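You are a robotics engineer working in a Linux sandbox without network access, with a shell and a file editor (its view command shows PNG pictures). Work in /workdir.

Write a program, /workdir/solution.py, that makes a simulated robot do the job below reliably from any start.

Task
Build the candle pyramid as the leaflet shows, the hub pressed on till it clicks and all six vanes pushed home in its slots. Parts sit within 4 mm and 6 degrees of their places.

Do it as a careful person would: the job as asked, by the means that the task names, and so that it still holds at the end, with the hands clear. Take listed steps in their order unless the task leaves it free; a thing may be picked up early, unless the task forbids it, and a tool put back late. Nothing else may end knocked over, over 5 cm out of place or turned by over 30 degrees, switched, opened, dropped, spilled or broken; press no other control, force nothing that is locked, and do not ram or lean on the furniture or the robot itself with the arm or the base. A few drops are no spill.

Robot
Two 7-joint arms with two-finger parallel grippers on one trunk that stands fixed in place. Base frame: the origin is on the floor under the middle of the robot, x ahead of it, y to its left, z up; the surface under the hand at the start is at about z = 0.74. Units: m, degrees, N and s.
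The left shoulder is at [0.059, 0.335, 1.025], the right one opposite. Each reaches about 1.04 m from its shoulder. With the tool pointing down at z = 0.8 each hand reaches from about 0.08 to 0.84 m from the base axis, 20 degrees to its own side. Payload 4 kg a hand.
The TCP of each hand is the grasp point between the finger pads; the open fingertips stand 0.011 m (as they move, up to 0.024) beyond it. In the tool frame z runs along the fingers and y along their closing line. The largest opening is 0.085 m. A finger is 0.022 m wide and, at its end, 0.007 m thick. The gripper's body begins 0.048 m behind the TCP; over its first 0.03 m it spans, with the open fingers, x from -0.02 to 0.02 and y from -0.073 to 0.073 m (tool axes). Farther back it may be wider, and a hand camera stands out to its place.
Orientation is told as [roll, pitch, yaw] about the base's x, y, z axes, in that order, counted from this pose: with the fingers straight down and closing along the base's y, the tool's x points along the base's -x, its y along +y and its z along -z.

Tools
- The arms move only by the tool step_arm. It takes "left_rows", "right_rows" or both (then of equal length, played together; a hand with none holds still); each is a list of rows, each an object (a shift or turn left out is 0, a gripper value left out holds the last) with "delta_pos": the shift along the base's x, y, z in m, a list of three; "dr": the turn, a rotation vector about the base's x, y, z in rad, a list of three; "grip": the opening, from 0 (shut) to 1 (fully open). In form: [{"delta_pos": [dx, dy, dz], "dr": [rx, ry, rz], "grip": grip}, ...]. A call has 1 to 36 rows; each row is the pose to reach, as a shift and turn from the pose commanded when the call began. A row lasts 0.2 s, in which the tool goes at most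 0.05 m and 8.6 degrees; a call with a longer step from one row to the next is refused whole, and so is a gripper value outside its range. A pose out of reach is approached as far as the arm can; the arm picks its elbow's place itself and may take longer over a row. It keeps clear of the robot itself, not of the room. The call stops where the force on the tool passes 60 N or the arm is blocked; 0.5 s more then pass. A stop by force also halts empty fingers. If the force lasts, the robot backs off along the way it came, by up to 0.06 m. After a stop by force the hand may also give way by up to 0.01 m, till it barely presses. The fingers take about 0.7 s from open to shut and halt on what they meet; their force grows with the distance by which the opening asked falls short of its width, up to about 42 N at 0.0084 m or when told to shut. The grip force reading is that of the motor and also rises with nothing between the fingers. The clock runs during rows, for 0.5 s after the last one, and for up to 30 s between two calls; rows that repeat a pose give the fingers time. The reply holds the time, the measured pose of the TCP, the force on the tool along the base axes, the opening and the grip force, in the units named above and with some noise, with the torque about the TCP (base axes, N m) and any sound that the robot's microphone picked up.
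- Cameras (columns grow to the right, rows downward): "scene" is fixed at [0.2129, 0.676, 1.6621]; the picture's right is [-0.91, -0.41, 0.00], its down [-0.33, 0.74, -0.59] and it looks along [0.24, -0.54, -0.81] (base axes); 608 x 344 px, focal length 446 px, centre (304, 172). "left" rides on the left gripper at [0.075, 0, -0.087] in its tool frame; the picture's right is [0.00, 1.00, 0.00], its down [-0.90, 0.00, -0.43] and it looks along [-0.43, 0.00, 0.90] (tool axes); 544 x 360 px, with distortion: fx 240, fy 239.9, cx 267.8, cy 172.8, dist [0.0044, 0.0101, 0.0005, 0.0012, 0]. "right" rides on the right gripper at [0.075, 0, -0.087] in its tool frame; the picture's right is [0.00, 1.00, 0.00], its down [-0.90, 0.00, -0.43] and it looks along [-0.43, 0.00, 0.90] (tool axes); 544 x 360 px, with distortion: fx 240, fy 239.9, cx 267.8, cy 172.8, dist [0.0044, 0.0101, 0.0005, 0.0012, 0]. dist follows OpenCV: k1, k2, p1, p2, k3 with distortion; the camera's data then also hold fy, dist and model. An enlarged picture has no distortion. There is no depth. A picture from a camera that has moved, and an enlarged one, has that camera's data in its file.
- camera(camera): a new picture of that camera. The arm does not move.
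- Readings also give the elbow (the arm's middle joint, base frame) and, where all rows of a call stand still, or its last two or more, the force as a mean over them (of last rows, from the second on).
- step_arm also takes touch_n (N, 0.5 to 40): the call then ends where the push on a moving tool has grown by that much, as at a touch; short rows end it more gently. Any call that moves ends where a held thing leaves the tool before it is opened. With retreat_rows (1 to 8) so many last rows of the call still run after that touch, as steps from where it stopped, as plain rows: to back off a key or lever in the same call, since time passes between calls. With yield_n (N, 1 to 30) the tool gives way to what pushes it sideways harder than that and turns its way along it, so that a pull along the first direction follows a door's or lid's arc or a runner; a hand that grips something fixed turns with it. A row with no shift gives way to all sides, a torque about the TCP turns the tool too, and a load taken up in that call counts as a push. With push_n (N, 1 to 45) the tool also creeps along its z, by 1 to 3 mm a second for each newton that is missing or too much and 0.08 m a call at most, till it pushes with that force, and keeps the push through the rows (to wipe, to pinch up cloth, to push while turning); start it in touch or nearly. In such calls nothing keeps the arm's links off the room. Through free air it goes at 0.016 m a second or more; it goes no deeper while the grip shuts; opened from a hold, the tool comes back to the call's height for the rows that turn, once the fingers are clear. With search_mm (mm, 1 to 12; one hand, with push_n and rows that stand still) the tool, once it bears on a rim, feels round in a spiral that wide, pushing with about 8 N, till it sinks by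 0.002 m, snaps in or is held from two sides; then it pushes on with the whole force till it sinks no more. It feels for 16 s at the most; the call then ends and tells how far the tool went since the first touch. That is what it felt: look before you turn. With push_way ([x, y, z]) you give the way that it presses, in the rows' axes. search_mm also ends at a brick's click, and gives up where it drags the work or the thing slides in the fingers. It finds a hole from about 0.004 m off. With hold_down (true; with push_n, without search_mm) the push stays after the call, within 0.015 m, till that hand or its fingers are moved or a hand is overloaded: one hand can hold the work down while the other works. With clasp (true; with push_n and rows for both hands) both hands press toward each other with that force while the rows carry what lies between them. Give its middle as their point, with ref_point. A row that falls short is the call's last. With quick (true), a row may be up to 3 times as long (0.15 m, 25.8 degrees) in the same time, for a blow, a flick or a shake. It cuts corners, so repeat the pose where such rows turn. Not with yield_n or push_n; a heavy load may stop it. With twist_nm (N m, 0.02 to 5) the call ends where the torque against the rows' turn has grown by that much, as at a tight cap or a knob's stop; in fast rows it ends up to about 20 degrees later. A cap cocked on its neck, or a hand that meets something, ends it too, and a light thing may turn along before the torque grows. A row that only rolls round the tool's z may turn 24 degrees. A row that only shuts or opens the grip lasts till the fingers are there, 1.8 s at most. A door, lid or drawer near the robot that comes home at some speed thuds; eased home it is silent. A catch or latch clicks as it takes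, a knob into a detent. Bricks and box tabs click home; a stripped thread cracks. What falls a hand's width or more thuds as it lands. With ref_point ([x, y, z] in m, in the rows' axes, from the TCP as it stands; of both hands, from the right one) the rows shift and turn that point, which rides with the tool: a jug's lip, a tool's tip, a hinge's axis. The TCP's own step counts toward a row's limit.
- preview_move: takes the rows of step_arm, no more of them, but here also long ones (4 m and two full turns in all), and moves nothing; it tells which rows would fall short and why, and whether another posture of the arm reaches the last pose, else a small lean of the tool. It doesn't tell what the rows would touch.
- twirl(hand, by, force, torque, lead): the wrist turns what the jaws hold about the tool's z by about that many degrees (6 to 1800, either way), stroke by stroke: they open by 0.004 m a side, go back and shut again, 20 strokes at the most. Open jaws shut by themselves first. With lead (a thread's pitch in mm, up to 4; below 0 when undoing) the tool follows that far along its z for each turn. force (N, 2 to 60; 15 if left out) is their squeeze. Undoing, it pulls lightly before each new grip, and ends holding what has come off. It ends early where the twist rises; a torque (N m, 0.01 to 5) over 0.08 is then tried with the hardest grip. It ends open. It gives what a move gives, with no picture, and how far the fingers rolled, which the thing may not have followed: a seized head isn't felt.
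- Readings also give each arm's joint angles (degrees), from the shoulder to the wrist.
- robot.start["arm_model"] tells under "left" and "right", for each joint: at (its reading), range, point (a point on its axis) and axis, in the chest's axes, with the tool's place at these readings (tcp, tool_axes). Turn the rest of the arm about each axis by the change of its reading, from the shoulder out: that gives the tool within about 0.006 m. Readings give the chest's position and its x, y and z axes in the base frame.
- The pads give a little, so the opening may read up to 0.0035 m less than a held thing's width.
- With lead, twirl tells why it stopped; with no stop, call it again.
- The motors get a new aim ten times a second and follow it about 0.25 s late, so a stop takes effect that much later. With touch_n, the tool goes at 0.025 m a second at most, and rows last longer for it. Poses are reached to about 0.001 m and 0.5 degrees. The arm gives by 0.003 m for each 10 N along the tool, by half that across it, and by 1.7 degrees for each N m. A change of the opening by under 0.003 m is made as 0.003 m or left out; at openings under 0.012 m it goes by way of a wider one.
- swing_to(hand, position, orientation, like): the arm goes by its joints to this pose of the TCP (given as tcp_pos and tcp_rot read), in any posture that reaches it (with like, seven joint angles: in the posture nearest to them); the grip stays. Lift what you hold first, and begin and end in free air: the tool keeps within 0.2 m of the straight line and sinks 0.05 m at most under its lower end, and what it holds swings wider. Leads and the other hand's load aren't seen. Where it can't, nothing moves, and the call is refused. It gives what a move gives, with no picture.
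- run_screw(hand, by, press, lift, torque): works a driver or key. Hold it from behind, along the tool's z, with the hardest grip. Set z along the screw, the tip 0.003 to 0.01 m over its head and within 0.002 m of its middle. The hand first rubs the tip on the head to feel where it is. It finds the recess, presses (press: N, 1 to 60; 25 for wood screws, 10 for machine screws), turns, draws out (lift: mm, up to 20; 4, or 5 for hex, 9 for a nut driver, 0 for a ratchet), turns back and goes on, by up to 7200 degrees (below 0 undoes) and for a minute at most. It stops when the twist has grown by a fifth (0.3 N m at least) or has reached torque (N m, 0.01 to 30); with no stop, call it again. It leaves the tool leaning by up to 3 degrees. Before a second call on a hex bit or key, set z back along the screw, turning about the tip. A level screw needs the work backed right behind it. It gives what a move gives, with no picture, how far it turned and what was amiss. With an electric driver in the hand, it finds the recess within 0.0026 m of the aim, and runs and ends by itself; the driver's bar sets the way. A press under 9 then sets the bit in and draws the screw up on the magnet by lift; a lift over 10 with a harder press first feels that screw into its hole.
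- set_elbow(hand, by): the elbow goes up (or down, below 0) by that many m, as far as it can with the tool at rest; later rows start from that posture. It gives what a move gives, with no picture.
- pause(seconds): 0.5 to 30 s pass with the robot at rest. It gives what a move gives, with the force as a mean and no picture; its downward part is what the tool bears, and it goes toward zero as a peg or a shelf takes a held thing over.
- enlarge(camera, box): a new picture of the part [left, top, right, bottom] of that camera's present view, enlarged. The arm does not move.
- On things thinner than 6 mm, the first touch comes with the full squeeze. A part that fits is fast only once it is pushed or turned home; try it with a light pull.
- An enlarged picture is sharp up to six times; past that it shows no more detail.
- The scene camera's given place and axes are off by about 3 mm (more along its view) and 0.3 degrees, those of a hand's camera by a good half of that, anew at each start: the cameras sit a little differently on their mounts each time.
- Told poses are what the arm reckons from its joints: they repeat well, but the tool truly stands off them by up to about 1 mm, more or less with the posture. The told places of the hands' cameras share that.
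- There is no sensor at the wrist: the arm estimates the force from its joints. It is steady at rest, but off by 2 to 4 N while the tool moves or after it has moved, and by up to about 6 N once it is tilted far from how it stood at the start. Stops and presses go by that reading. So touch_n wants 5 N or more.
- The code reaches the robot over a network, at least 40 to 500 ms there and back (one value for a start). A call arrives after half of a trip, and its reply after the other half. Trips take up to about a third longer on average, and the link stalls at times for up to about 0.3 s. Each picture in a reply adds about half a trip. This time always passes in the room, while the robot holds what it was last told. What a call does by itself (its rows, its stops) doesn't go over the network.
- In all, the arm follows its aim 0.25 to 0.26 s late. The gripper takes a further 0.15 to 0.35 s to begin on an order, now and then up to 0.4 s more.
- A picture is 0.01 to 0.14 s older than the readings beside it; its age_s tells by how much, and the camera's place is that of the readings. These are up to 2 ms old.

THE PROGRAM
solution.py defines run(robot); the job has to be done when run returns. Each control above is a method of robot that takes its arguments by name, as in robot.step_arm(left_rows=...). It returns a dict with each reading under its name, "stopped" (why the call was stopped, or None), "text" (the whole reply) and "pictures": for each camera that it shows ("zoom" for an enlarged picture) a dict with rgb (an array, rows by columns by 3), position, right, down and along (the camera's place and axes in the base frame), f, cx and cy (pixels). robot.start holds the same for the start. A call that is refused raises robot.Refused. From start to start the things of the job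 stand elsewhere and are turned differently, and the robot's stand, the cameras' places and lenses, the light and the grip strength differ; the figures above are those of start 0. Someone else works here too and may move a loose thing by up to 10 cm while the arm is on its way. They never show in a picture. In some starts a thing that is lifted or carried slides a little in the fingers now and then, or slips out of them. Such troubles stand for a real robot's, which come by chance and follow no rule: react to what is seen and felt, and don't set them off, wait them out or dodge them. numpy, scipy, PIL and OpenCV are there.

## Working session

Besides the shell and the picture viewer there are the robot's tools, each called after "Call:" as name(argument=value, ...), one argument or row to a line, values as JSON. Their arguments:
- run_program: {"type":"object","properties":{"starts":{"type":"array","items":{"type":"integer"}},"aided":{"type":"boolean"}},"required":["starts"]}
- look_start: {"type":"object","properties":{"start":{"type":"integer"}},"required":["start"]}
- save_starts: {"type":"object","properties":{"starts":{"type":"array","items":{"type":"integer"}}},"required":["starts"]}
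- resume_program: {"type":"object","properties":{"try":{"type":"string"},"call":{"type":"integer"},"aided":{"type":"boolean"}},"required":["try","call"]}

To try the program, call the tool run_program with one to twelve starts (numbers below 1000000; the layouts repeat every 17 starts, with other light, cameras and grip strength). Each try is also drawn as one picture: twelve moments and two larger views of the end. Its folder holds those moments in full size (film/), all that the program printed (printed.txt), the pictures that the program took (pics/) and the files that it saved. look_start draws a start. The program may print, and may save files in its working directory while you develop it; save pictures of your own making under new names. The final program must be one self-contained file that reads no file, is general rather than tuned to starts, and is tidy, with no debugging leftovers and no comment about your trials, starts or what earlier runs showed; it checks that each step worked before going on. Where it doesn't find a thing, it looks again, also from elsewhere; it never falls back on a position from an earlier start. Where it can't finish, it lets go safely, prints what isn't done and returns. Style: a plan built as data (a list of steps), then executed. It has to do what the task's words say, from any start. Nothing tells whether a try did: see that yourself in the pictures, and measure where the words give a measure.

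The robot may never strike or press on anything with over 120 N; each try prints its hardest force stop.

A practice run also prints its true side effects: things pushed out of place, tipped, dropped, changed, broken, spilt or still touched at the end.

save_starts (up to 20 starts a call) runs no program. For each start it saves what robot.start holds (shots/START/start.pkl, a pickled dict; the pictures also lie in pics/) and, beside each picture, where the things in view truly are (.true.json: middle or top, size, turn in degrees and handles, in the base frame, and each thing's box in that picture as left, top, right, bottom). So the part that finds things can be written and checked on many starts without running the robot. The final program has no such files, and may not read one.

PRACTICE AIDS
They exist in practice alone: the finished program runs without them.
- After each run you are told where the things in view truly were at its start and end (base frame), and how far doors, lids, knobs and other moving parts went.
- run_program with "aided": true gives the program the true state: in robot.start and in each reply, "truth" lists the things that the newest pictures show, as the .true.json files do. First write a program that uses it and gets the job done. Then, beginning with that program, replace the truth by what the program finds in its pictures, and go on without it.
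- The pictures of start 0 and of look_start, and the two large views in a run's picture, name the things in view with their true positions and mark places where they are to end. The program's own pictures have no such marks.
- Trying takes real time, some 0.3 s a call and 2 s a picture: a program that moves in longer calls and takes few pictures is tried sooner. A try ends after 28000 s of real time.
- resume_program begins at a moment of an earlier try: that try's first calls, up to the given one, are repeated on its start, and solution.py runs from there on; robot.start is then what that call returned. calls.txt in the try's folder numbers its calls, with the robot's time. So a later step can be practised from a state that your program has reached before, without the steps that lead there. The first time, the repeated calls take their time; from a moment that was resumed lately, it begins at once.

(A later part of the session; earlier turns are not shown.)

```bash
cd /workdir; cat src/s6_cell.py
```

```text
# ---------------------------------------------------------------- moving and looking

# Places of the left camera for a look over the whole table (x, y, z, yaw, lean); the right one mirrors them.
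SURVEY = [(0.48, 0.55, 1.22, 90, 25), (0.48, 0.2, 1.22, 90, 25), (0.54, 0.25, 1.2, 30, 5), (0.33, 0.22, 1.22, 0, 5)]
# Yaw and lean of the looks at the base from which the cameras' errors on their mounts are found.
CALIBRATION = [(0, 0), (90, 35), (120, 0), (240, 0)]
FURNITURE = ("leaflet", "post tray", "vane tray", "base")
SEEN, WELL_SEEN = 0.3, 0.5


def leaning(yaw, lean):
    """The tool's orientation at that yaw, with the fingers leant toward the camera's side."""
    return turn("z", yaw) @ FINGERS_DOWN @ turn("y", lean)


def backed(pose, distance):
    """The tool drawn back along its fingers."""
    return pose @ shift(0, 0, -distance)


class Cell:
    """The two arms, and the things on the table as far as they have been seen."""

    def __init__(self, robot):
        self.robot = robot
        self.arms = [Arm(robot.start, side) for side in ("left", "right")]
        self.things, self.decoys, self.room, self.heard = [], [], None, ""
        self.rng, self.overviews, self.failures, self.surveyed = np.random.default_rng(1), 0, 0, False

    def call(self, name, **arguments):
        try:
            reply = getattr(self.robot, name)(**arguments)
        except self.robot.Refused as refusal:
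            raise Trouble(f"{name} was refused: {refusal}") from None
        for arm in self.arms:
            if arm.side + "_tcp_pos" in reply:
                arm.read(reply)
        self.heard += str(reply.get("heard", ""))
        return reply

    def other(self, arm):
        return self.arms[arm is self.arms[0]]

    def first(self, kind):
        for thing in self.things:
            if thing.kind == kind:
                return thing
        raise Trouble(f"the {kind} is missing")

    def without(self, *things):
        return [thing for thing in self.things if thing not in things]

    def relocate(self, thing, pose):
        """Moves a thing in the model, with all that it carries."""
        change, thing.pose = pose @ inverse(thing.pose), pose
        for arm in self.arms:
            if arm.held is thing:
                arm.grip = inverse(arm.pose) @ pose
        for rider in self.things:
            if rider.host is thing:
                self.relocate(rider, change @ rider.pose)

    # ---- moving

    def step(self, moves, **options):
        """One call of rows, given as poses for each arm that moves."""
        rows = {arm.side + "_rows": [dict(zip(("delta_pos", "dr"), np.array(between(arm.pose, pose)).tolist()))
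                                     for pose in poses] for arm, poses in moves.items()}
        return self.call("step_arm", **rows, **options)

    def play(self, arm, route):
        """Follows a route through free air."""
        for first in range(0, len(route.rows), 21):
            chunk = route.rows[first:first + 21]
            stop = self.step({arm: chunk})["stopped"]
            by, rotation = between(arm.pose, chunk[-1])
            if stop or length(by) > 0.008 or length(rotation) > 0.06:
                raise Trouble(f"the {arm.side} hand did not get through: {stop}")

    def slide(self, arm, goal, stride=0.015, **options):
        """Goes straight to a pose nearby, and tells whether something stopped the hand."""
        return bool(self.step({arm: [*path(arm.pose, goal, stride=stride)[1::2], goal]}, **options)["stopped"])

    def steer(self, arm, goal):
        """Goes to a pose nearby more closely than one move does."""
        for _ in range(4):
            if length((arm.pose - goal)[:3, 3]) > 0.00035:
                self.slide(arm, goal)

    def route(self, arm, *goals):
        """The route to the first of the goals to which there is one."""
        outline, things, other = arm.outline(), self.without(arm.held), self.other(arm).body()
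        return next(filter(None, (find_route(arm, arm.pose, arm.joints, goal, outline, things, other) for goal in goals)), None)

    def travel(self, arm, goal):
        route = self.route(arm, goal)
        if not route:
            raise Trouble(f"the {arm.side} hand finds no free way")
        self.play(arm, route)

    def set_fingers(self, arm, opening):
        self.call("step_arm", **{arm.side + "_rows": [{"grip": float(min(opening / WIDEST, 1))}]})

    def park(self, arm):
        """Takes the hand out of the way, and the arm back to a posture that leaves all joints room."""
        stuck = False
        for _ in range(10):
            to_go = (arm.park - arm.pose)[:3, 3]
            if length(to_go) < 0.01:
                break
            route, stuck = not stuck and self.route(arm, arm.park, moved(arm.pose, to_go)), False
            if route:
                try:
                    self.play(arm, route)
                except Trouble:
                    stuck = True
            elif self.can_swing(arm):
                break
            else:
                self.edge_out(arm)
        else:
            raise Trouble(f"the {arm.side} hand finds no way out")
        if length(to_go) >= 0.01 or np.abs(np.degrees(arm.joints) - PARK_JOINTS).max() > 25:
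            self.swing_home(arm)

    def can_swing(self, arm):
        """Whether the arm stays well clear of the things if its joints go straight to their places of rest."""
        postures = np.linspace(arm.joints, np.radians(PARK_JOINTS), 25)
        bodies = np.array([arm.body_at(arm.posture(joints)[0], joints) for joints in postures])
        return arm.pose[2, 3] > 1.05 and gaps(bodies, self.without(arm.held)).min() > 0.03

    def edge_out(self, arm):
        """A short move, up and homeward if that can be, for a hand that has no route."""
        room, best = clearance(arm.outline(), self.without(arm.held), self.other(arm).body()), (-np.inf, None)
        for _ in range(80):
            size = self.rng.choice([0.3, 1])
            goal = moved(arm.pose, self.rng.normal(0.04 * UP, 0.04) * size, self.rng.normal(0, 0.15, 3) * size)
            poses = np.array([arm.pose, *path(arm.pose, goal, stride=0.015)])
            gap, followed = room(poses), arm.follow(arm.joints, poses[1:])
            worth = (goal[2, 3] - length((goal - arm.park)[:3, 3]) / 2 + 3 * gap[-1] + 50 * min(gap.min() - min(gap[0], 0.012), 0)
                     + 0.15 * bool(followed and gaps(followed[1], self.things).min() > 0))
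            best = max(best, (worth, goal), key=lambda option: option[0])
        self.slide(arm, best[1], touch_n=12)

    def swing_home(self, arm):
        angles = Rotation.from_matrix((arm.park @ FINGERS_DOWN)[:3, :3]).as_euler("xyz", degrees=True)
        self.call("swing_to", hand=arm.side, position=arm.park[:3, 3].tolist(), orientation=angles.tolist(),
                  like=PARK_JOINTS.tolist())

    # ---- looking

    def look(self, arm, points=None):
        """A picture of the hand's camera, enlarged round the points."""
        size = np.array(arm.lens["rgb"].shape[1::-1])
        low, high = np.zeros(2), size
        if points is not None:
            local = carry(inverse(arm.pose @ arm.mount), points)
            pixels = np.clip([arm.lens["cx"], arm.lens["cy"]] + arm.lens["f"] * local[:, :2] / local[:, 2:].clip(0.02), 0, size)
            span = size * np.clip(np.max((np.ptp(pixels, axis=0) + 24) / size), 1 / 6, 1)
            low = np.clip((pixels.min(axis=0) + pixels.max(axis=0) - span) / 2, 0, size - span)
            high = low + span
        reply = self.call("enlarge", camera=arm.side, box=[int(round(edge)) for edge in (*low, *high)])
        hands = [Thing("hand", hand.pose, hand_shape(hand.opening)) for hand in self.arms]
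        return View(reply["pictures"]["zoom"], arm.side, arm.camera_error, hands)

    def look_from(self, arm, poses, points=None):
        """A list with one view, from the first of the poses to which there is a route, or from as near as the hand gets."""
        route = self.route(arm, *poses)
        if not route:
            return []
        with contextlib.suppress(Trouble):
            self.play(arm, route)
        return [self.look(arm, points)]

    def aimed(self, arm, target, distance, yaw, lean):
        """The tool's pose from which the camera sees the target clear of the fingers."""
        camera = leaning(yaw, lean) @ arm.mount
        return moved(leaning(yaw, lean), target - distance * unit(camera[:3, 2] - 0.3 * camera[:3, 1]) - camera[:3, 3])

    def peer(self, arm, thing, margin, earlier):
        """The earlier views of a thing and a close one from another side, if the camera can get there."""
        middle, partner = thing.middle(), self.other(arm)
        distances = np.array([0.17, 0.24, 0.32]) + thing.shape.reach
        poses = np.array([self.aimed(arm, middle, *setting)
                          for setting in itertools.product(distances, range(0, 360, 30), (-25, -5, 45, 70))])
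        eyes, spheres = (poses @ arm.mount)[:, :3, 3], placed(poses, arm.outline())
        costs = arm.strain(poses) + 5 * np.linalg.norm(eyes - middle, axis=1)
        costs += [length(between(arm.pose, pose)[1]) / 3 for pose in poses] + self.rng.uniform(0, min(self.failures, 2), len(poses))
        costs += 100 * (np.minimum(gaps(spheres, self.things), between_bodies(spheres, partner.body())) < 0.025)
        for view in earlier:
            costs += 8 * (unit(eyes - middle) @ unit(view.camera[:3, 3] - middle) - 0.75).clip(0) / 0.25
        spots = carry(thing.pose, thing.shape.surface(thing.shape.reach / 3)[0])
        screens = self.without(thing) + [Thing("hand", partner.pose, hand_shape(partner.opening))]
        order = sorted(np.argsort(costs)[:40], key=lambda k: costs[k] + 4 * hidden(spots, eyes[k], screens).mean())
        around = np.concatenate([thing.corners() + offset for offset in np.r_[np.eye(3), -np.eye(3)] * margin])
        return [*earlier, *self.look_from(arm, poses[order[:12]], around)]

    def look_round(self, thing, margin, earlier=()):
        """The earlier views of a thing and two more, by the nearest hand that is free."""
        arm = min((arm for arm in self.arms if not arm.held), key=lambda arm: length(arm.points[1] - thing.middle()))
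        self.park(self.other(arm))
        views = self.peer(arm, thing, margin, self.peer(arm, thing, margin, earlier))
        if not views:
            raise Trouble(f"no camera gets near the {thing.kind}")
        return views

    def overview(self):
        """Wide views of the whole table by each hand that is free, from other places each time."""
        views, scatter = [], min(self.overviews, 2) / 2 * np.array([0.07, 0.08, 0.02, 25, 8])
        self.overviews += 1
        for arm in self.arms:
            self.park(arm)
        for arm in self.arms:
            if not arm.held:
                self.set_fingers(arm, WIDEST)
                for x, y, z, yaw, lean in SURVEY + scatter * self.rng.uniform(-1, 1, (len(SURVEY), 5)):
                    pose = leaning(arm.sign * yaw, lean)
                    views += self.look_from(arm, [moved(pose, [x, arm.sign * y, z] - (pose @ arm.mount)[:3, 3])])
                self.park(arm)
        return views

    def measure(self, thing, views, loose, reach=0.005, or_else=(), firm=None):
        """Fits a thing anew, from other poses as well if it fits poorly, and tells whether it was there.

        A fit within the firm freedom, if one is given, is preferred unless it is clearly worse.
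        """
        others = self.without(thing)
        best = fit(thing.shape, thing.pose, views, loose, others, reach)
        for pose in or_else if best.quality < WELL_SEEN else ():
            match = fit(thing.shape, pose, views, loose, others, reach)
            best = match if match.quality > best.quality + 0.05 else best
        if firm is not None:
            match = fit(thing.shape, thing.pose, views, firm, others, 0.004)
            best = match if match.quality > max(best.quality * 0.8, SEEN) else best
        if best.quality >= SEEN:
            self.relocate(thing, best.pose)
        return best.quality >= SEEN

    def locate(self, thing, views):
        """Finds a thing in wide views, and takes what it carries along in the model."""
        riders = [rider for rider in self.things if rider.host is thing or (rider.built and thing.kind == "base")]
        load = [(rider.shape, inverse(thing.pose) @ rider.pose) for rider in riders if not rider.built]
        known = self.without(thing, *riders)
        guesses = search(thing.kind, views, self.room, known + self.decoys, load)
        if not guesses:
            self.decoys = []
            raise Trouble(f"no {thing.kind} is to be seen")
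        if thing.kind in FURNITURE:
            fits = [fit(thing.shape, pose, views, freedom([4, 4, 0.5], [0.1, 0.1, 2], pose), known, 0.012)
                    for pose in (thing.pose, *guesses[:6])]
            guesses = [max(fits, key=lambda match: match.quality + 0.03 * (match is fits[0])).pose]
        if thing.kind == "base":
            guesses = sorted((guesses[0] @ turn("z", yaw) for yaw in range(0, 360, 90)),
                             key=lambda pose: angle(pose[:3, 0], thing.pose[:3, 0]))
        self.relocate(thing, guesses[0])
        thing.sure = thing.kind in FURNITURE

    def spot(self, kind, views):
        """Adds a thing of a kind that the views show and that is not known yet, with what is kept on it."""
        thing = Thing(kind, np.eye(4))
        self.things += [Thing(name, pose, host=thing) for name, pose in KEPT.get(kind, ())]
        self.locate(thing, views)
        self.things.append(thing)

    def inspect(self, thing):
        """Finds out from close by how a loose thing lies. One that is not there is struck from the model."""
        views, others = [], self.without(thing)
        for _ in range(2):
            views = self.look_round(thing, 0.025, views)
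            guesses = search(thing.kind, views, self.room, others)
            match = identify(thing.kind, guesses[:1] + [thing.pose] + guesses[1:], views, others)
            if not guesses or match.quality >= WELL_SEEN:
                break
            thing.pose = match.pose
        if match.quality < (SEEN if guesses else WELL_SEEN):
            self.things.remove(thing)
            self.decoys = self.decoys[-2:] + [thing]
            raise Trouble(f"the {thing.kind} is not where it seemed to be")
        if length(match.pose[:3, 3] - thing.pose[:3, 3]) > 0.01:
            thing.host = None
        thing.pose, thing.sure = match.pose, True

    def calibrate(self, views):
        """Finds each camera's error on its mount from looks at the base, and corrects the views for it."""
        base, looks = self.first("base"), {}
        for arm in self.arms:
            looks[arm.side] = []
            for yaw, lean in CALIBRATION:
                poses = [self.aimed(arm, base.middle(), distance, arm.sign * (yaw + off), lean)
                         for distance, off in ((0.38, 0), (0.33, 0), (0.33, 25), (0.33, -25))]
                looks[arm.side] += self.look_from(arm, poses, base.corners())
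            self.park(arm)
        base.pose, errors = mounting_errors(base.pose, looks)
        for arm in self.arms:
            arm.camera_error = errors[arm.side]
        for view in views:
            view.camera = view.told @ errors[view.side]

    def survey(self):
        """Finds all that is on the table."""
        for arm in self.arms:
            self.slide(arm, moved(arm.pose, UP * max(1.08 - arm.pose[2, 3], 0)), stride=0.04)
            self.swing_home(arm)
        views, self.things = self.overview(), []
        self.room = Room(views)
        for kind in (*FURNITURE, "hub", "turntable", "tree", "skep"):
            self.spot(kind, views)
        self.calibrate(views)
        for thing in self.things:
            if thing.kind in KEPT:
                self.measure(thing, views, freedom([2, 2, 0.5], [0.1, 0.1, 1], thing.pose))
        self.surveyed = True
```

```bash
cd /workdir; cat src/s4_search.py; cat src/s2_shapes.py
```

```text
# ---------------------------------------------------------------- finding by colour

# Mean and spread of hue (from yellow toward red), chroma and log brightness, once the table is a standard green.
TABLE_GREEN = np.array([125.0, 145.0, 105.0])
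COLOURS = {
    "table": ((-23.5, 0.34, 4.95), (4.5, 0.045, 0.28)),
    "wood": ((40.5, 0.44, 4.55), (4.5, 0.07, 0.36)),
    "paper": ((0.0, 0.05, 5.45), (60.0, 0.06, 0.2)),
    "red": ((79.0, 0.88, 4.3), (4.5, 0.18, 0.4)),
    "wax": ((18.0, 1.0, 5.0), (4.0, 0.22, 0.4)),
    "brass": ((16.0, 0.75, 5.0), (7.0, 0.35, 0.45)),
    "beech": ((27.0, 0.55, 5.0), (4.0, 0.16, 0.37)),
    "maple": ((24.0, 0.48, 5.1), (4.0, 0.12, 0.35)),
    "veneer": ((17.0, 0.28, 5.15), (5.5, 0.16, 0.4)),
    "straw": ((14.0, 0.8, 5.2), (3.5, 0.13, 0.3)),
    "leaf": ((-25.5, 0.87, 5.05), (5.0, 0.14, 0.35)),
    "fir": ((-42.0, 0.62, 4.55), (4.0, 0.13, 0.3)),
}


class Room:
    """The light and the table's place, as the first wide views show them."""

    def __init__(self, views):
        self.gains = {side: white_balance([view for view in views if view.side == side]) for side in ("left", "right")}
        spots = np.array([[(x / 100, y / 100, TABLE) for y in range(-85, 86)] for x in range(10, 70)])
        green = sum(sample(evidence(view, self, ["table"], ())[0], view.project(spots)[0] + 1) for view in views).clip(-1, 1)
        width = round(TABLE_SIZE[1] * 100)
        near, side = max(itertools.product(range(30), range(spots.shape[1] - width)),
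                         key=lambda corner: green[corner[0]:, corner[1]:corner[1] + width].sum())
        self.corner = spots[near, side, :2] - 0.005

    def on_table(self, points, margin=0.0):
        offsets = points[..., :2] - self.corner
        return np.all((offsets > margin) & (offsets < TABLE_SIZE - margin), axis=-1)


def white_balance(views):
    """The gains that turn the table in these views into the standard green."""
    pixels = np.concatenate([view.rgb[::4, ::4].reshape(-1, 3) for view in views]).astype(float)
    green = (pixels[:, 1] ** 2 > 1.25 * pixels[:, 0] * pixels[:, 2]) & (pixels[:, 1] > np.maximum(pixels[:, 0], 60))
    return TABLE_GREEN / np.median(pixels[green], axis=0) if green.sum() > 100 else np.ones(3)


def covered(view, things):
    """The pixels that the hands and the things take up, apart from the dark faces that parts may lie on."""
    mask = np.zeros(view.rgb.shape[:2], np.uint8)
    for thing in [*view.hands, *things]:
        for solid in thing.shape.solids:
            pixels, depth = view.project(carry(thing.pose, solid.corners))
            if solid.colour not in ("wood", "fir") and (depth > 0.01).sum() > 2:
                cv2.fillConvexPoly(mask, cv2.convexHull(np.rint(pixels[depth > 0.01]).astype(np.int32)), 1)
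    return cv2.dilate(mask, np.ones((5, 5), np.uint8)) > 0


def evidence(view, room, colours, things):
    """Per colour a map from -1 (something else) over 0 (hidden, or a known thing) to 1, framed by zeros."""
    logs = np.log(cv2.GaussianBlur(view.rgb, (0, 0), 0.7).astype(np.float32) * room.gains[view.side].astype(np.float32) + 10)
    redness, yellowness = logs[..., 0] - logs[..., 1], logs[..., 1] - logs[..., 2]
    features = np.degrees(np.arctan2(redness, yellowness)), np.hypot(redness, yellowness), logs[..., 1]

    def likelihood(colour):
        return sum(-0.5 * ((feature - mean) / spread) ** 2 - float(np.log(spread))
                   for feature, mean, spread in zip(features, *COLOURS[colour]))

    ground = {name: likelihood(name) for name in ("table", "wood")}
    seen, maps = ~covered(view, things), []
    for colour in colours:
        rival = np.max([value for name, value in ground.items() if name != colour], axis=0).clip(-4.0)
        maps.append(np.pad(np.clip((likelihood(colour) - rival) / 2, -1, 1) * seen, 1))
    return np.maximum(maps, np.max(maps, axis=0).clip(None, 0)).astype(np.float32)


class Pattern:
    """The coloured surface of one or more shapes, as a few weighted points."""

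    def __init__(self, members, rng):
        found = [(shape.surface(min(0.008, shape.reach / 14)), pose) for shape, pose in members]
        points = np.concatenate([carry(pose, part[0]) for part, pose in found])
        normals = np.concatenate([part[1] @ pose[:3, :3].T for part, pose in found])
        colours = np.concatenate([part[2] for part, _ in found])
        self.colours = [name for name in COLOURS if np.sum(colours == name) > 12]
        groups = [rng.permutation(np.flatnonzero(colours == name))[:200 // len(self.colours)] for name in self.colours]
        chosen = np.concatenate(groups)
        self.points, self.normals = points[chosen].astype(np.float32), normals[chosen].astype(np.float32)
        self.colour = np.repeat(np.arange(len(groups)), [len(group) for group in groups])

    def scores(self, poses, views, maps, every=1):
        """For each pose how much of the views bears it out, above all in its weakest colour."""
        points, normals, colour = self.points[::every], self.normals[::every], self.colour[::every]
        weights, total = np.eye(len(self.colours), dtype=np.float32)[colour], 0.0
        for view, table in zip(views, maps):
            seen = (inverse(view.camera) @ poses).astype(np.float32)
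            place = [seen[:, k, :3] @ points.T + seen[:, k, 3:] for k in range(3)]
            depth = np.maximum(place[2], 0.05)
            area = -sum(place[k] * (seen[:, k, :3] @ normals.T) for k in range(3)) / depth ** 3
            u, v = (np.clip(flat / depth * float(view.f) + float(centre) + 1.5, 0, size + 1).astype(np.int32)
                    for flat, centre, size in zip(place, view.centre, view.size))
            total = total + (table[colour, v, u] * area.clip(0)) @ weights * (view.camera[2, 3] - TABLE) ** 2
        total = total / weights.sum(axis=0)
        return 2 * (total.min(axis=1) + total.mean(axis=1))


def spins(vectors):
    poses = np.tile(np.eye(4), (len(vectors), 1, 1))
    poses[:, :3, :3] = Rotation.from_rotvec(vectors).as_matrix()
    return poses


def levels(things):
    """The heights at which a loose part may lie: on the table, on a tray or the base, or on the turntable."""
    return [TABLE, TRAY_TOP] + [thing.pose[2, 3] + DISC_TOP * MM for thing in things if thing.kind == "turntable" and thing.built]


def search(kind, views, room, known, load=()):
    """Poses at which the colours of the views suggest a thing of this kind with its load, best first."""
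    rng, shape, loose = np.random.default_rng(len(views)), SHAPES[kind], kind in RESTS
    pattern = Pattern([(LEAFLET_MARGIN if kind == "leaflet" else shape, np.eye(4)), *load], rng)
    lifts = np.array(levels(known)) - TABLE
    maps = [evidence(view, room, pattern.colours, known) for view in views]
    for view, table in zip(views, maps) if loose else ():
        pixels = np.argwhere(table.max(axis=0) > 0)
        table[(slice(None), *pixels[~room.on_table(view.on_level(pixels[:, ::-1] - 1, TABLE))].T)] = 0

    def settled(poses, lift):
        lowest = (poses[:, 2, :3] @ shape.corners.T).min(axis=1) + poses[:, 2, 3]
        poses[:, 2, 3] += TABLE + np.clip(lift(lowest - TABLE), 0, (lifts[-1] + MM) * loose) - lowest
        return poses

    # Each guess puts a point of the pattern on the ray of a pixel that has its colour.
    guesses = []
    for view, table in zip(views, maps):
        for colour in range(len(pattern.colours)):
            pixels = np.argwhere(table[colour] > 0.5)[:, ::-1] - 1
            count = min(len(pixels), 5000 // len(views) // len(pattern.colours))
            if count:
                tilts, yaws, rolls = np.radians(rng.choice(RESTS.get(kind, (0,)), count)), *rng.uniform(0, 7, (2, count))
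                poses = spins(yaws[:, None] * UP) @ spins(tilts[:, None] * [0, 1, 0]) @ spins(rolls[:, None] * UP)
                poses = settled(poses, lambda height: rng.choice(lifts, len(height)))
                anchors = pattern.points[rng.choice(np.flatnonzero(pattern.colour == colour), count)]
                anchors = (poses[:, :3, :3] @ anchors[..., None])[..., 0] + poses[:, :3, 3]
                poses[:, :3, 3] += view.on_level(pixels[rng.choice(len(pixels), count)], anchors[:, 2:]) - anchors
                guesses.append(poses[room.on_table(poses[:, :3, 3])])
    if not sum(len(poses) for poses in guesses):
        return []
    poses = np.concatenate(guesses)
    poses = poses[np.argsort(-pattern.scores(poses, views, maps, every=4))[:32]]

    # Each of the best guesses then climbs by itself.
    for size in np.geomspace(1.0, 0.08, 16):
        draws = rng.normal(size=(len(poses), 10, 6)) * size * (np.arange(10) > 0)[:, None]
        draws = (draws * (rng.random(draws.shape) < 0.6)).reshape(-1, 6)
        children = np.repeat(poses, 10, axis=0)
        middles = children[:, :3, :3] @ shape.middle + children[:, :3, 3]
        children = spins(draws[:, 3:] * [0.2 * loose, 0.2 * loose, 0.35]) @ children
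        children[:, :3, 3] = middles - children[:, :3, :3] @ shape.middle + draws[:, :3] * min(0.25 * shape.reach, 0.03)
        children = settled(children, lambda height: height)
        scores = (pattern.scores(children, views, maps) * room.on_table(middles)).reshape(-1, 10)
        poses, scores = children[10 * np.arange(len(poses)) + scores.argmax(axis=1)], scores.max(axis=1)
        if size < 0.4:
            order = np.argsort(-scores)[:16]
            poses, scores = poses[order], scores[order]
    note("score", kind, "%.2f" % scores[0])
    return list(poses[scores > max(0.3, 0.7 * scores[0])])


def standing(pose, shape, level):
    """The pose raised or lowered till its lowest point is at that level."""
    return moved(pose, UP * (level - carry(pose, shape.corners)[:, 2].min()))


def fit_turned(kind, pose, views, loose, others, reach):
    """A fit that also tries all turns of a part with sockets or slots, and takes the nearest of those alike."""
    match = fit(SHAPES[kind], pose, views, loose(pose), others, reach)
    if kind not in TURNS:
        return match
    marks, period = TURNS[kind]
    tries = [match.pose @ turn("z", yaw) for yaw in np.arange(-period / 2, period / 2, 7.5)]
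    best = max((fit(marks, pose, views, freedom([0.3] * 3, [0.1, 0.1, 3], pose), others, 0.003) for pose in tries),
               key=lambda match: match.quality * min(match.count, 60))
    return fit(SHAPES[kind], best.pose, views, freedom([0.5] * 3, [0.5] * 3, best.pose), others, 0.002)


def identify(kind, guesses, views, others):
    """The best edge fit of a loose part near the guessed poses, in any of the ways it can rest."""
    shape = SHAPES[kind]
    points, _, colours = shape.surface(shape.reach / 8)
    heart = points[np.isin(colours, list(COLOURS))].mean(axis=0)

    def loose(pose):
        return freedom([3] * 3, [5] * 3, pose @ shift(*heart))

    tries = []
    for pose in guesses:
        if all(angle(pose[:3, 2], other[:3, 2]) > 8 or length(pose[:3, 3] - other[:3, 3]) > 0.005 for other in tries):
            tries.append(pose)
    tries, place = tries[:5], carry(guesses[0], heart)
    sight = sum(unit(view.camera[:3, 3] - place) for view in views)
    for tilt, level in itertools.product(RESTS[kind], levels(others)) if shape.reach < 0.05 else ():
        for yaw in range(0, 360, 20 if tilt else 360):
            pose = standing(turn("z", yaw) @ turn("y", tilt), shape, level)
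            offset = place - carry(pose, heart)
            if abs(offset[2]) < 0.012:
                tries.append(moved(pose, offset - sight * offset[2] / sight[2]))
    best = max((fit(shape, pose, views, loose(pose), others, 0.008) for pose in tries), key=lambda match: match.quality)
    return fit_turned(kind, best.pose, views, loose, others, 0.005)


# ---------------------------------------------------------------- the parts of the kit

def mirrored(half):
    return [(x, -y) for x, y in half] + half[::-1]


def socket(colour, low, high, radius, mouth, at):
    return Lathe(colour, [(low, radius), (high, radius)], at, bores=[(high, mouth)])


def slot_frame(index):
    """A slot of the hub: x points out of it and y along its slanted width."""
    return turn("z", 60 * index) @ shift(HUB_RADIUS * MM, 0, SLOT_HEIGHT * MM) @ turn("x", SLOT_SLANT)


def vane_solids(frame=np.eye(4)):
    """A vane from the tip of its tang on along x."""
    return [Prism("veneer", mirrored(half), (-1.75, 1.75), frame) for half in (
        [(21.3, 11), (96.3, 23.9), (104, 17.9), (VANE_LENGTH, 8)], [(0, 2.9), (3.2, 5.1), (22.3, 5.1)])]


BASE_TOP, BEARING_TOP, POST_SOCKET_TOP, CUP_TOP = 16.0, 36.0, 30.0, 34.0
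POST_CIRCLE, CUP_CIRCLE, FIGURE_CIRCLE = 68.0, 89.0, 30.0
DISC_LOW, DISC_TOP, FIGURE_SOCKET_TOP, SHAFT_TOP = 18.0, 24.0, 34.0, 208.5
HUB_RADIUS, HUB_TOP, KNOB_TOP, SLOT_HEIGHT, SLOT_SLANT = 31.0, 22.2, 48.5, 12.3, 45.0
PEG, TENON, SLOT_DEPTH, POST_LENGTH, VANE_LENGTH, CROSS_TOP = 9.0, 12.0, 18.0, 176.0, 107.0, 11.0
SHAFT_PLAY = 3.5
POST_ROW, VANE_RACKS = (-96, -32, 32, 96), list(itertools.product((-31, -156), (-97, -144, -191)))
SKEP_COILS = (15, 15, 14.8, 14.4, 13.8, 12.8, 11.3, 8.8)
POST_END = [(0, 2.2), (3, 4), (TENON, 4), (TENON, 8.5), (26, 8.5), (29, 6.2), (36, 8.5), (40, 8.5), (47, 7)]

SHAPES = {
    "base": Shape(
        [Lathe("wood", [(0, 110), (BASE_TOP - 3, 110), (BASE_TOP, 108.4)]),
         socket("brass", BASE_TOP, BEARING_TOP, 11, 4.3, (0, 0))]
        + [socket("beech", BASE_TOP, POST_SOCKET_TOP, 11.5, 5.5, at) for at in ring(POST_CIRCLE, 4)]
        + [Lathe("brass", [(BASE_TOP, 15.6), (BASE_TOP + 2, 15.6), (BASE_TOP + 2, 10.2), (CUP_TOP, 10.2)], at,
                 bores=[(CUP_TOP, 8.3)]) for at in ring(CUP_CIRCLE, 4, 45)]),
    "turntable": Shape(
        [Lathe("fir", [(DISC_LOW, 49.7), (DISC_TOP, 49.7)]),
         Lathe("steel", [(0, 1.6), (2, 2.95), (SHAFT_TOP - 2, 2.95), (SHAFT_TOP, 1.6)])]
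        + [socket("fir", DISC_TOP, FIGURE_SOCKET_TOP, 11, 4.25, at) for at in ring(FIGURE_CIRCLE, 2)]),
    "tree": Shape(
        [Lathe("leaf", [(33, 7), (40, 14), (49, 16), (59, 13), (65, 4)], smooth=(40, 49, 59, 65)),
         Lathe("bark", [(PEG, 7), (33, 7)]),
         Lathe("peg", [(0, 2), (1.5, 3), (PEG, 3)])]),
    "skep": Shape(
        [Lathe("straw", [(PEG + 4.375 * (k + half), radius * share) for k, radius in enumerate(SKEP_COILS)
                         for half, share in ((0, 1), (0.5, 0.92))][:-2] + [(39.6, 8.8), (44, 4)]),
         Lathe("peg", [(0, 2), (1.5, 3), (PEG, 3)])]),
    "post": Shape([Lathe("beech", POST_END + [(POST_LENGTH - z, r) for z, r in POST_END[::-1]])]),
    "candle": Shape([Lathe("wax", [(0, 5.9), (2, 7.05), (62, 7.05), (70, 2)], smooth=(62,))]),
    "cross": Shape(
        [block("red", (-59, 59), (-8, 8), (0, CROSS_TOP), turn("z", yaw)) for yaw in (0, 90)]
        + [Lathe("red", [(0, 15), (CROSS_TOP, 15)], bores=[(CROSS_TOP, 6), (0, 6)])]
        + [Lathe("red", [(0, 11.5), (CROSS_TOP, 11.5)], at, bores=[(CROSS_TOP, 6.2), (0, 6.2)])
           for at in ring(POST_CIRCLE, 4)]),
    "hub": Shape(
        [Lathe("maple", [(0, HUB_RADIUS - 1), (1, HUB_RADIUS), (HUB_TOP - 1, HUB_RADIUS), (HUB_TOP, HUB_RADIUS - 1)],
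               bores=[(0, 4.3)], smooth=(0, HUB_TOP)),
         Lathe("red", [(HUB_TOP, 8.9), (38, 8.9), (44.3, 5.8), (KNOB_TOP, 1.1)], smooth=(38, 44.3, KNOB_TOP))],
        [block("slot", (-0.2, -0.1), (-5, 5), (-1.4, 1.4), shift(z=0.7 * MM) @ slot_frame(k)) for k in range(6)]),
    "vane": Shape(vane_solids()),
    "post tray": Shape(
        [block("wood", (-135, 135), (-130, 167), (-15, 0))]
        + [Lathe("wood", [(0, radius), (height, radius)], (x, y)) for x, y, radius, height in
           [(x, 0, 11.5, 13) for x in POST_ROW] + [(x, -85, 12, 9) for x in POST_ROW]
           + [(-71, 104, 16.5, 17), (29, 104, 10, 10), (99, 104, 10, 10)]]),
    "vane tray": Shape(
        [block("wood", (-175, 92), (-210, 88), (-15, 0))]
        + [block("wood", (x - 3.5, x + 3.5), (-14, 14), (0, 10)) for x in (-35, 35)]
        + [block("wood", (x + 24, x + 94), (y + side - 2.5, y + side + 2.5), (0, 9))
           for x, y in VANE_RACKS for side in (-4.5, 4.5)]),
    "leaflet": Shape([Prism("paper", [(0, 0), (200, 0), (148.5, 257)], (-210, 210), turn("x", 90))]),
}

# The leaflet is told by its white margin and the table round it.
LEAFLET_FACE = turn("y", -60)
LEAFLET_MARGIN = Shape(
    [block("paper", (0, 20), (-210, 210), (0, 0.1), LEAFLET_FACE), block("table", (-25, 0), (-235, 235), (0, 0.1))]
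    + [block("paper", (20, 200), y, (0, 0.1), LEAFLET_FACE) for y in ((-210, -190), (190, 210))]
    + [block("table", (0, 120), y, (0, 0.1), LEAFLET_FACE) for y in ((-235, -210), (210, 235))])

# What each tray keeps, and where.
KEPT = {
    "post tray": [("post", shift(x * MM, 0, MM)) for x in POST_ROW]
    + [("candle", shift(x * MM, -85 * MM, 0)) for x in POST_ROW],
    "vane tray": [("cross", shift(0, 0, 10 * MM))]
    + [("vane", shift(x * MM, y * MM, 7.5 * MM) @ turn("y", -9.8) @ turn("x", 90)) for x, y in VANE_RACKS],
}

# The tilts about y at which a loose part comes to rest.
RESTS = {"turntable": (0, 18, 36, 105), "tree": (0, 55, 78, 100), "skep": (0, 98), "post": (0, 90), "candle": (0, 90),
         "cross": (0,), "hub": (0, 90, 135), "vane": (0,)}

# Round parts whose sockets or slots show how they are turned, and after how many degrees these repeat.
TURNS = {kind: (Shape(SHAPES[kind].solids, SHAPES[kind].marks, plain=2), period)
         for kind, period in (("turntable", 180), ("hub", 60))}


# ---------------------------------------------------------------- the hand, in the tool's frame

WIDEST = 0.085


def fingertip(opening):
    """How far the fingertips stand beyond the TCP."""
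    return np.sqrt(0.0575 ** 2 - (opening / 2 - 0.0057) ** 2) - 0.033


def hand_shape(opening):
    """The fingers and the palm, as far as the hand's own camera sees them."""
    y, z = opening / 2 / MM, fingertip(opening) / MM
    sides = [[(y, z - 38), (y + 7, z - 38), (y + 7, z), (y, z)],
             [(y + 7, z - 38), (y + 14, z - 38), (y + 14, z - 8), (y + 7, z - 4)],
             [(7, -78), (20, -84), (y + 13, z - 52), (y + 13, z - 38), (y + 1, z - 38)],
             [(25, -88), (66, -88), (y + 32, z - 52), (y + 13, z - 38), (y + 8, z - 50)]]
    side_view = turn("z", 90) @ turn("x", 90)
    solids = [block("hand", (-32, 32), (-40, 40), (-140, -70)), block("hand", (-21, 21), (-18, 18), (-70, -56))]
    for yaw in (0, 180):
        for polygon, half in zip(sides, (11, 8, 20, 14)):
            solids.append(Prism("hand", polygon, (-half, half), turn("z", yaw) @ side_view))
    return Shape(solids)
```

```bash
cd /workdir; cat src/s3_fit.py; cat dev/wrap.py; cat dev/ed.py
```

```text
# ---------------------------------------------------------------- measuring by edges

MOUNTING = [1.5, 1.5, 2.5], [0.2, 0.2, 0.2]
POSTURE_ERROR = 0.5 * MM


class Thing:
    """Something on the table: its kind, its pose, what carries it, and whether it has been built in."""

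    def __init__(self, kind, pose, shape=None, host=None):
        self.kind, self.pose, self.shape, self.host = kind, pose, shape or SHAPES[kind], host
        self.built, self.sure = False, True

    def middle(self):
        return carry(self.pose, self.shape.middle)

    def corners(self):
        return carry(self.pose, self.shape.corners)


def camera_pose(picture):
    axes = np.column_stack([picture[name] for name in ("right", "down", "along")])
    return moved(np.eye(4), picture["position"], Rotation.from_matrix(axes).as_rotvec())


def hidden(points, eye, things):
    """Which of the points lie behind one of the things."""
    behind, sight = np.zeros(len(points), bool), unit(points - eye)
    for thing in things:
        offset = thing.middle() - eye
        near = ~behind & (offset @ offset - (sight @ offset) ** 2 < thing.shape.reach ** 2)
        if near.any():
            back, skin = inverse(thing.pose), 4e-4 * (thing.kind == "hand")
            behind[near] = thing.shape.hides(carry(back, points[near] - sight[near] * 0.002), carry(back, eye), skin)
    return behind


class View:
    """An enlarged picture together with the camera that took it and the hands as they stood."""

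    def __init__(self, picture, side, correction, hands):
        self.told = camera_pose(picture)
        self.camera = self.told @ correction
        self.f, self.centre = picture["f"], np.array([picture["cx"], picture["cy"]]) - 0.5
        self.rgb = np.asarray(picture["rgb"], np.uint8)
        self.size = np.array(self.rgb.shape[1::-1])
        self.side, self.hands = side, hands

    def project(self, points):
        """The pixels and the depths of points of the base frame."""
        local = (points - self.camera[:3, 3]) @ self.camera[:3, :3]
        depth = np.maximum(local[..., 2], 1e-3)
        return self.centre + self.f * local[..., :2] / depth[..., None], depth

    def on_level(self, pixels, z):
        """Where the rays of the pixels meet a level."""
        rays = np.c_[(pixels - self.centre) / self.f, np.ones(len(pixels))] @ self.camera[:3, :3].T
        return self.camera[:3, 3] + rays * ((z - self.camera[2, 3]) / np.minimum(rays[:, 2:], -1e-3))

    def contains(self, pixels, border):
        return np.all((pixels >= border) & (pixels <= self.size - 1 - border), axis=-1)


def sample(image, pixels):
    flat = pixels.reshape(-1, pixels.shape[-2], 2).astype(np.float32)
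    values = cv2.remap(image, flat, None, cv2.INTER_LINEAR, borderMode=cv2.BORDER_REPLICATE)
    return values.reshape(pixels.shape[:-1] + image.shape[2:])


class Scan:
    """The edge strengths that a view shows across the edges of a shape, within some reach of them."""

    STEPS = 16

    def __init__(self, view, shape, pose, others, reach):
        eye = carry(inverse(pose), view.camera[:3, 3])
        pixel = length(eye - shape.middle) / view.f
        local, tangents = shape.edges(eye, max(5 * pixel, shape.reach / 45))
        points, tangents = carry(pose, local), tangents @ pose[:3, :3].T
        pixels, depth = view.project(points)
        along = view.project(points + 1e-4 * tangents)[0] - pixels
        keep = view.contains(pixels, 3) & (np.linalg.norm(along, axis=1) * depth / view.f > 2e-5)
        keep[keep] = ~hidden(points[keep], view.camera[:3, 3], [*view.hands, *others])
        self.points, self.pixels, depth, along = points[keep], pixels[keep], depth[keep], unit(along[keep])
        self.across = along[:, ::-1] * [-1, 1]
        flat = (self.pixels - view.centre) / view.f
        self.normals = np.c_[self.across, -np.sum(self.across * flat, axis=1)] @ view.camera[:3, :3].T
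        stride = np.maximum(reach / self.STEPS * view.f / depth, 0.4)
        self.step = stride * depth / view.f
        self.strength = np.zeros((len(depth), 2 * self.STEPS + 1), np.float32)
        if len(depth):
            blur = max(0.8, 0.6 * float(np.median(stride)))
            image = cv2.GaussianBlur(np.log(view.rgb.astype(np.float32) + 25), (0, 0), blur)
            offsets = np.arange(-self.STEPS, self.STEPS + 1) * stride[:, None]
            line = self.pixels[:, None] + offsets[..., None] * self.across[:, None]
            half = (blur * self.across)[:, None]
            change = sum(sample(image, line + k * along[:, None] + half) - sample(image, line + k * along[:, None] - half)
                         for k in (-2, 0, 2)) / 3
            grey = change.mean(axis=2, keepdims=True)
            self.strength = np.sqrt(grey[..., 0] ** 2 + 4 * np.mean((change - grey) ** 2, axis=2))
            self.strength *= view.contains(line, 1)

    def peaks(self):
        """For each step of each line the offset of the edge that is there, and its worth from 0 to 1."""
        before, here, after = self.strength[:, :-2], self.strength[:, 1:-1], self.strength[:, 2:]
        fine = 0.5 * (before - after) / np.minimum(before - 2 * here + after, -1e-9)
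        offsets = (np.arange(1 - self.STEPS, self.STEPS) + np.clip(fine, -0.5, 0.5)) * self.step[:, None]
        worth = np.maximum(here - 0.025, 0)
        return offsets, np.where((here >= before) & (here > after), worth / (worth + 0.08), 0)


class Match:
    """The result of a fit: the pose, the share of its edges that were seen, and how sure it is."""

    def __init__(self, pose, quality, count, covariance):
        self.pose, self.quality, self.count, self.covariance = pose, quality, count, covariance


def freedom(shifts, turns, frame=np.eye(4)):
    """How a pose may err: by shifts (mm) along and turns (degrees) about the axes of a frame.

    The columns are the twists about the base's origin for one standard deviation of each.
    """
    axes, origin = frame[:3, :3], frame[:3, 3]
    sliding = np.r_[axes * np.array(shifts) * MM, np.zeros((3, 3))]
    turning = np.r_[np.cross(origin, axes.T).T, axes] * np.radians(turns)
    return np.c_[sliding, turning]


def twisted(pose, twist, centre):
    """The pose after a twist about the base's origin, carried out about a point near the thing."""
    return shift(*(centre + twist[:3] + np.cross(twist[3:], centre))) @ spin(twist[3:]) @ shift(*-centre) @ pose


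def best_guess(scans, slopes, rng):
    """The errors, in standard deviations, that put the most edges of a model on edges of the pictures."""
    offsets, worth = (np.concatenate(part) for part in zip(*(scan.peaks() for scan in scans)))
    step = np.concatenate([scan.step for scan in scans])
    chosen = rng.permutation(len(step))[:260]
    offsets, worth, step, slopes = offsets[chosen], worth[chosen], step[chosen], slopes[chosen]
    grid = np.arange(-4 * Scan.STEPS, 4 * Scan.STEPS + 1) / 2
    apart = (grid[None, :, None] - (offsets / step[:, None])[:, None]).astype(np.float32) ** 2
    rows, tries = np.arange(len(step)), rng.normal(size=(900, slopes.shape[1])) * 1.3
    for width in (2.5, 1.8, 1.3, 1.0, 0.7):
        table = np.max(worth[:, None].astype(np.float32) * np.exp(-apart / (2 * width ** 2)), axis=2)
        index = np.clip(np.rint(2 * (tries @ slopes.T) / step + 4 * Scan.STEPS), 0, len(grid) - 1).astype(int)
        score = table[rows, index].mean(axis=1) - 0.002 * np.sum(tries ** 2, axis=1)
        elite = tries[np.argsort(-score)[:40]]
        spread = elite[rng.integers(40, size=600)] - elite[rng.integers(40, size=600)]
        tries = np.r_[elite, elite[rng.integers(12, size=600)] + 0.5 * spread]
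    return elite[0]


def edge_equations(scans, slopes, error, width):
    """The distance from each model edge to its likeliest picture edge, with a weight."""
    offsets, worth = (np.concatenate(part) for part in zip(*(scan.peaks() for scan in scans)))
    step = np.concatenate([scan.step for scan in scans])
    width = np.maximum(width, 1.5 * step)
    misses = offsets - (slopes @ error)[:, None]
    likely = worth / (1 + (misses / width[:, None]) ** 2) ** 2
    rows, best = np.arange(len(step)), likely.argmax(axis=1)
    return misses[rows, best], likely[rows, best], width


def fit(shape, pose, views, loose, others=(), reach=0.005):
    """Fits the edges of a shape to the views, starting at a pose that may err as `loose` says.

    Among several views each may be off a little by itself, as the arm's posture makes it.
    """
    count, start, centre = loose.shape[1], pose, carry(pose, shape.middle)
    own = np.split(np.eye(3 * len(views)) * POSTURE_ERROR * (len(views) > 1), len(views))
    total, rng = np.zeros(count + 3 * len(views)), np.random.default_rng(0)
    for stage, span in enumerate([reach] * (reach > 0.0035) + [min(reach, 0.003), 0.0012]):
        scans = [Scan(view, shape, moved(pose, off @ total[count:]), others, span) for view, off in zip(views, own)]
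        slopes = np.concatenate([np.c_[np.c_[scan.normals, np.cross(scan.points, scan.normals)] @ loose, scan.normals @ off]
                                 for scan, off in zip(scans, own)])
        if len(slopes) < 15:
            return Match(start, 0.0, len(slopes), loose @ loose.T)
        error = np.zeros_like(total)
        if stage == 0:
            error[:count] = best_guess(scans, slopes[:, :count], rng)
        for width in span * np.array([0.25, 0.25, 0.18, 0.18, 0.14, 0.14]):
            misses, weights, widths = edge_equations(scans, slopes, error, width)
            trust = weights / widths ** 2 * min(1.0, 60 / len(slopes))
            information = slopes.T @ (slopes * trust[:, None]) + np.eye(len(total))
            error += np.linalg.solve(information, slopes.T @ (trust * misses) - (total + error))
        total += error
        pose = twisted(start, loose @ total[:count], centre)
    covariance = loose @ np.linalg.inv(information)[:count, :count] @ loose.T
    return Match(pose, float(np.mean(np.minimum(weights / 0.5, 1))), len(slopes), covariance)


def mounting_errors(base, views):
    """The base's pose and each camera's error on its mount, from views of the base per hand."""
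    errors = {side: np.eye(4) for side in views}
    for reach in (0.007, 0.003):
        information, pull = np.eye(6 + 6 * len(views)), np.zeros(6 + 6 * len(views))
        standing = freedom([5, 5, 1], [0.1, 0.1, 2], base)
        for k, side in enumerate(views):
            own = slice(6 + 6 * k, 12 + 6 * k)
            so_far = np.concatenate(between(np.eye(4), errors[side]))
            pull[own] = -so_far / np.diag(freedom(*MOUNTING))
            for view in views[side]:
                view.camera = view.told @ errors[side]
                match = fit(SHAPES["base"], base, [view], freedom([2.5] * 3, [0.6, 0.6, 1], base), reach=reach)
                if match.quality > 0.3:
                    by, rotation = between(base, match.pose)
                    slopes = np.zeros((6, len(pull)))
                    slopes[:, :6] = standing
                    slopes[:, own] = -freedom(*MOUNTING, view.camera)
                    posture = freedom([0.3] * 3, [0.03] * 3, view.camera)
                    trust = slopes.T @ np.linalg.inv(match.covariance + posture @ posture.T)
                    information += trust @ slopes
                    pull += trust @ np.r_[by - np.cross(rotation, base[:3, 3]), rotation]
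        solution = np.linalg.solve(information, pull).reshape(-1, 6)
        base = twisted(base, standing @ solution[0], base[:3, 3])
        for side, error in zip(views, solution[1:]):
            errors[side] = errors[side] @ moved(np.eye(4), *np.split(freedom(*MOUNTING) @ error, 2))
    for side in views:
        for view in views[side]:
            view.camera = view.told @ errors[side]
    return base, errors


# ================= dev wrapper
import pickle, time, os, traceback
np.set_printoptions(precision=2, suppress=True, linewidth=200)
_T0 = time.process_time(); _S = dict(calls=0, t=0.0, views=0, fits=[], robot=None)
def note(*a):
    with open('log.txt', 'a') as f: print(f"[{_S['calls']} {_S['t']:.0f}s c{time.process_time()-_T0:.0f}]", *a, file=f)
def show(T): return f"{T[:3,3]*1000} tilt {angle(T[:3,2],UP):.1f}@{heading(T[:3,2]):.0f} yaw {heading(T[:3,0]):.1f}"
def _kind(shape): return next((k for k, v in SHAPES.items() if v is shape), '?')
_call = Cell.call
def _logged_call(self, name, **a):
    _S['calls'] += 1
    r = _call(self, name, **a); _S['t'] = r.get('time', _S['t']); _S['last'] = {**_S['last'], **{k: v for k, v in r.items() if 'times;' not in k and 'stopped in' not in k}}
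    if name != 'enlarge':
        sides = [s for s in ('left', 'right') if s + '_rows' in a or a.get('hand') == s]
        opts = {k: v for k, v in a.items() if not k.endswith('_rows') and k not in ('position', 'orientation', 'like', 'push_way')}
        snd = [l for l in r['text'].splitlines() if any(w in l.lower() for w in ('heard', 'felt', 'search'))]
        for s in sides:
            rows = a.get(s + '_rows', [])
            note('.', name, s, len(rows), rows[0].get('grip', '') if rows else '', opts or '', r[s + '_tcp_pos'], r[s + '_tcp_rot'], 'F', r[s + '_ft_force'], 'w', r[s + '_gripper_width'], 'q', np.round(r[s + '_joint angles']).astype(int), (r['stopped'] or '')[:90], *snd)
    return r
Cell.call = _logged_call
_look = Cell.look
def _logged_look(self, arm, points=None):
    v = _look(self, arm, points)
    for h, a in zip(v.hands, self.arms): h.opening = a.opening
    v.n = _S['calls']; v.truth = _S['last'].get('truth'); return v
Cell.look = _logged_look
def _keep(tag, kind, start, m, views, others):
    by, ro = between(start, m.pose); c = SHAPES[kind].middle
    note(tag, kind, 'q %.2f n %d' % (m.quality, m.count), 'views', [v.n for v in views], 'moved', (carry(m.pose, c) - carry(start, c)) * 1000, np.degrees(ro), '->', show(m.pose))
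    _S['fits'].append(dict(tag=tag, kind=kind, start=start, pose=m.pose, q=m.quality, call=_S['calls'], others=[(t.kind, t.pose) for t in others if t.kind in SHAPES],
        views=[dict(n=v.n, side=v.side, camera=v.camera, told=v.told, f=v.f, centre=v.centre, hands=[(h.pose, h.opening) for h in v.hands]) for v in views]))
_depth = [0]
def _wrapfit(name):
    f = globals()[name]
    def g(*a, **k):
        _depth[0] += 1
        try: m = f(*a, **k)
        finally: _depth[0] -= 1
        if not _depth[0]:
            if name == 'fit' and _S.get('many') is not None: _S['many'].append((a, m))
            elif name == 'fit': _keep(name, _kind(a[0]), a[1], m, a[2], a[4] if len(a) > 4 else ())
            elif name == 'identify': _keep(name, a[0], a[1][0], m, a[2], a[3])
            elif name == 'fit_turned': _keep(name, a[0], a[1], m, a[2], a[4])
            else: note(name, show(m[0]), {s: np.r_[e[:3, 3] * 1000, np.degrees(between(np.eye(4), e)[1])] for s, e in m[1].items()})
        return m
    globals()[name] = g
for _n in ('fit', 'identify', 'fit_turned', 'mounting_errors'): _wrapfit(_n)
_search = search
def search(kind, *a):
    r = _search(kind, *a); note('search', kind, len(r), *([show(r[0])] if r else [])); return r
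_Trouble_init = Trouble.__init__
def _trouble(self, *a): Exception.__init__(self, *a); note('TROUBLE', *a, '| in', ' < '.join(x.name for x in traceback.extract_stack()[-2::-1] if x.name not in ('g', '_logged_step', '_logged_call'))[:60])
Trouble.__init__ = _trouble
def _state(b):
    ix = lambda t: b.things.index(t) if t in b.things else None
    return dict(start=_S['start'], room=b.room.__dict__, call=_S['calls'], things=[dict(kind=t.kind, pose=t.pose, host=ix(t.host), built=t.built, sure=t.sure) for t in b.things],
                arms=[dict(held=ix(a.held), grip=a.grip, width=a.width, camera_error=a.camera_error) for a in b.arms], reading={k: v for k, v in _S['last'].items() if k not in ('pictures', 'truth')})
def _restore(b, st):
    b.room = Room.__new__(Room); b.room.__dict__ = st.get('room') or dict(gains=st['gains'], corner=np.array([.24, -.675])); b.things = [Thing(t['kind'], t['pose']) for t in st['things']]
    for t, d in zip(b.things, st['things']): t.host, t.built, t.sure = None if d['host'] is None else b.things[d['host']], d['built'], d['sure']
    for a, d in zip(b.arms, st['arms']):
        a.held, a.grip, a.width, a.camera_error = None if d['held'] is None else b.things[d['held']], d['grip'], d['width'], d['camera_error']; a.read(st['reading'])
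    b.surveyed = True; b.overviews = 1
_carry_out = Builder.carry_out
def _logged_step(self, step):
    pickle.dump(_state(self), open(f"state_{_S['calls']}.pkl", 'wb')); note('===== STEP', step.kind)
    if step.kind == STOP_AT: raise SystemExit
    return _carry_out(self, step)
Builder.carry_out = _logged_step
class _Proxy:
    def __init__(s, robot, start): s._r, s.start = robot, start
    def __getattr__(s, n): return getattr(s._r, n)
_run = run
def run(robot):
    global PLAN
    _S['start'] = _S['last'] = robot.start
    if RESUME:
        st = pickle.load(open(RESUME, 'rb')); _S['start'] = st['start']; _S['calls'] = st['call']; _S['last'] = st['reading']
        robot = _Proxy(robot, st['start']); Cell.survey = lambda self: _restore(self, st)
    try: _run(robot)
    except SystemExit: pass
    except Exception: note(traceback.format_exc()); print(traceback.format_exc().splitlines()[-1][-150:])
    finally: pickle.dump(_S['fits'], open('fits.pkl', 'wb')); note('END')
def _wrapmany(name):
    f = getattr(Builder, name)
    def g(self, *a, **k):
        _S['many'] = []
        try: return f(self, *a, **k)
        finally:
            many, _S['many'] = _S['many'], None
            if name == 'gauge_rotor' and many: many = many[1:] or many
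            if many:
                x, m = max(many, key=lambda p: p[1].quality); _keep(f'{name}[{len(many)}]', _kind(x[0]) if _kind(x[0]) != '?' else 'hub', many[0][0][1], m, x[2], x[4])
    setattr(Builder, name, g)
for _n in ('find_in_hand', 'gauge_rotor'): _wrapmany(_n)
_grasp = Builder.grasp
def _logged_grasp(self, arm, part, grasp):
    note('GRASP', arm.side, part.kind, show(part.pose), 'lean %.0f' % angle((part.pose @ grasp.pose)[:3, 2], -UP), 'vs axis %.0f' % angle(grasp.pose[:3, 2], -UP), 'cost %.1f room %.0f' % (grasp.cost, grasp.room * 1000)); return _grasp(self, arm, part, grasp)
Builder.grasp = _logged_grasp
_recover = Builder.recover
def _logged_recover(self, let_down):
    pickle.dump(_state(self), open(f"state_{_S['calls']}.pkl", 'wb')); note('RECOVER', let_down); return _recover(self, let_down)
Builder.recover = _logged_recover
class Ed:
    def __init__(s,name): s.p=__import__('glob').glob(f'/workdir/src/{name}*.py')[0]; s.s=open(s.p).read()
    def __enter__(s): return s
    def __call__(s,a,b):
        assert s.s.count(a)==1,(s.s.count(a),a); s.s=s.s.replace(a,b)
    def between(s,a,b,new):
        assert s.s.count(a)==1,(s.s.count(a),a); i=s.s.index(a); j=s.s.index(b,i); s.s=s.s[:i]+new+s.s[j:]
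    def __exit__(s,e,*_):
        if not e: open(s.p,'w').write(s.s)
```

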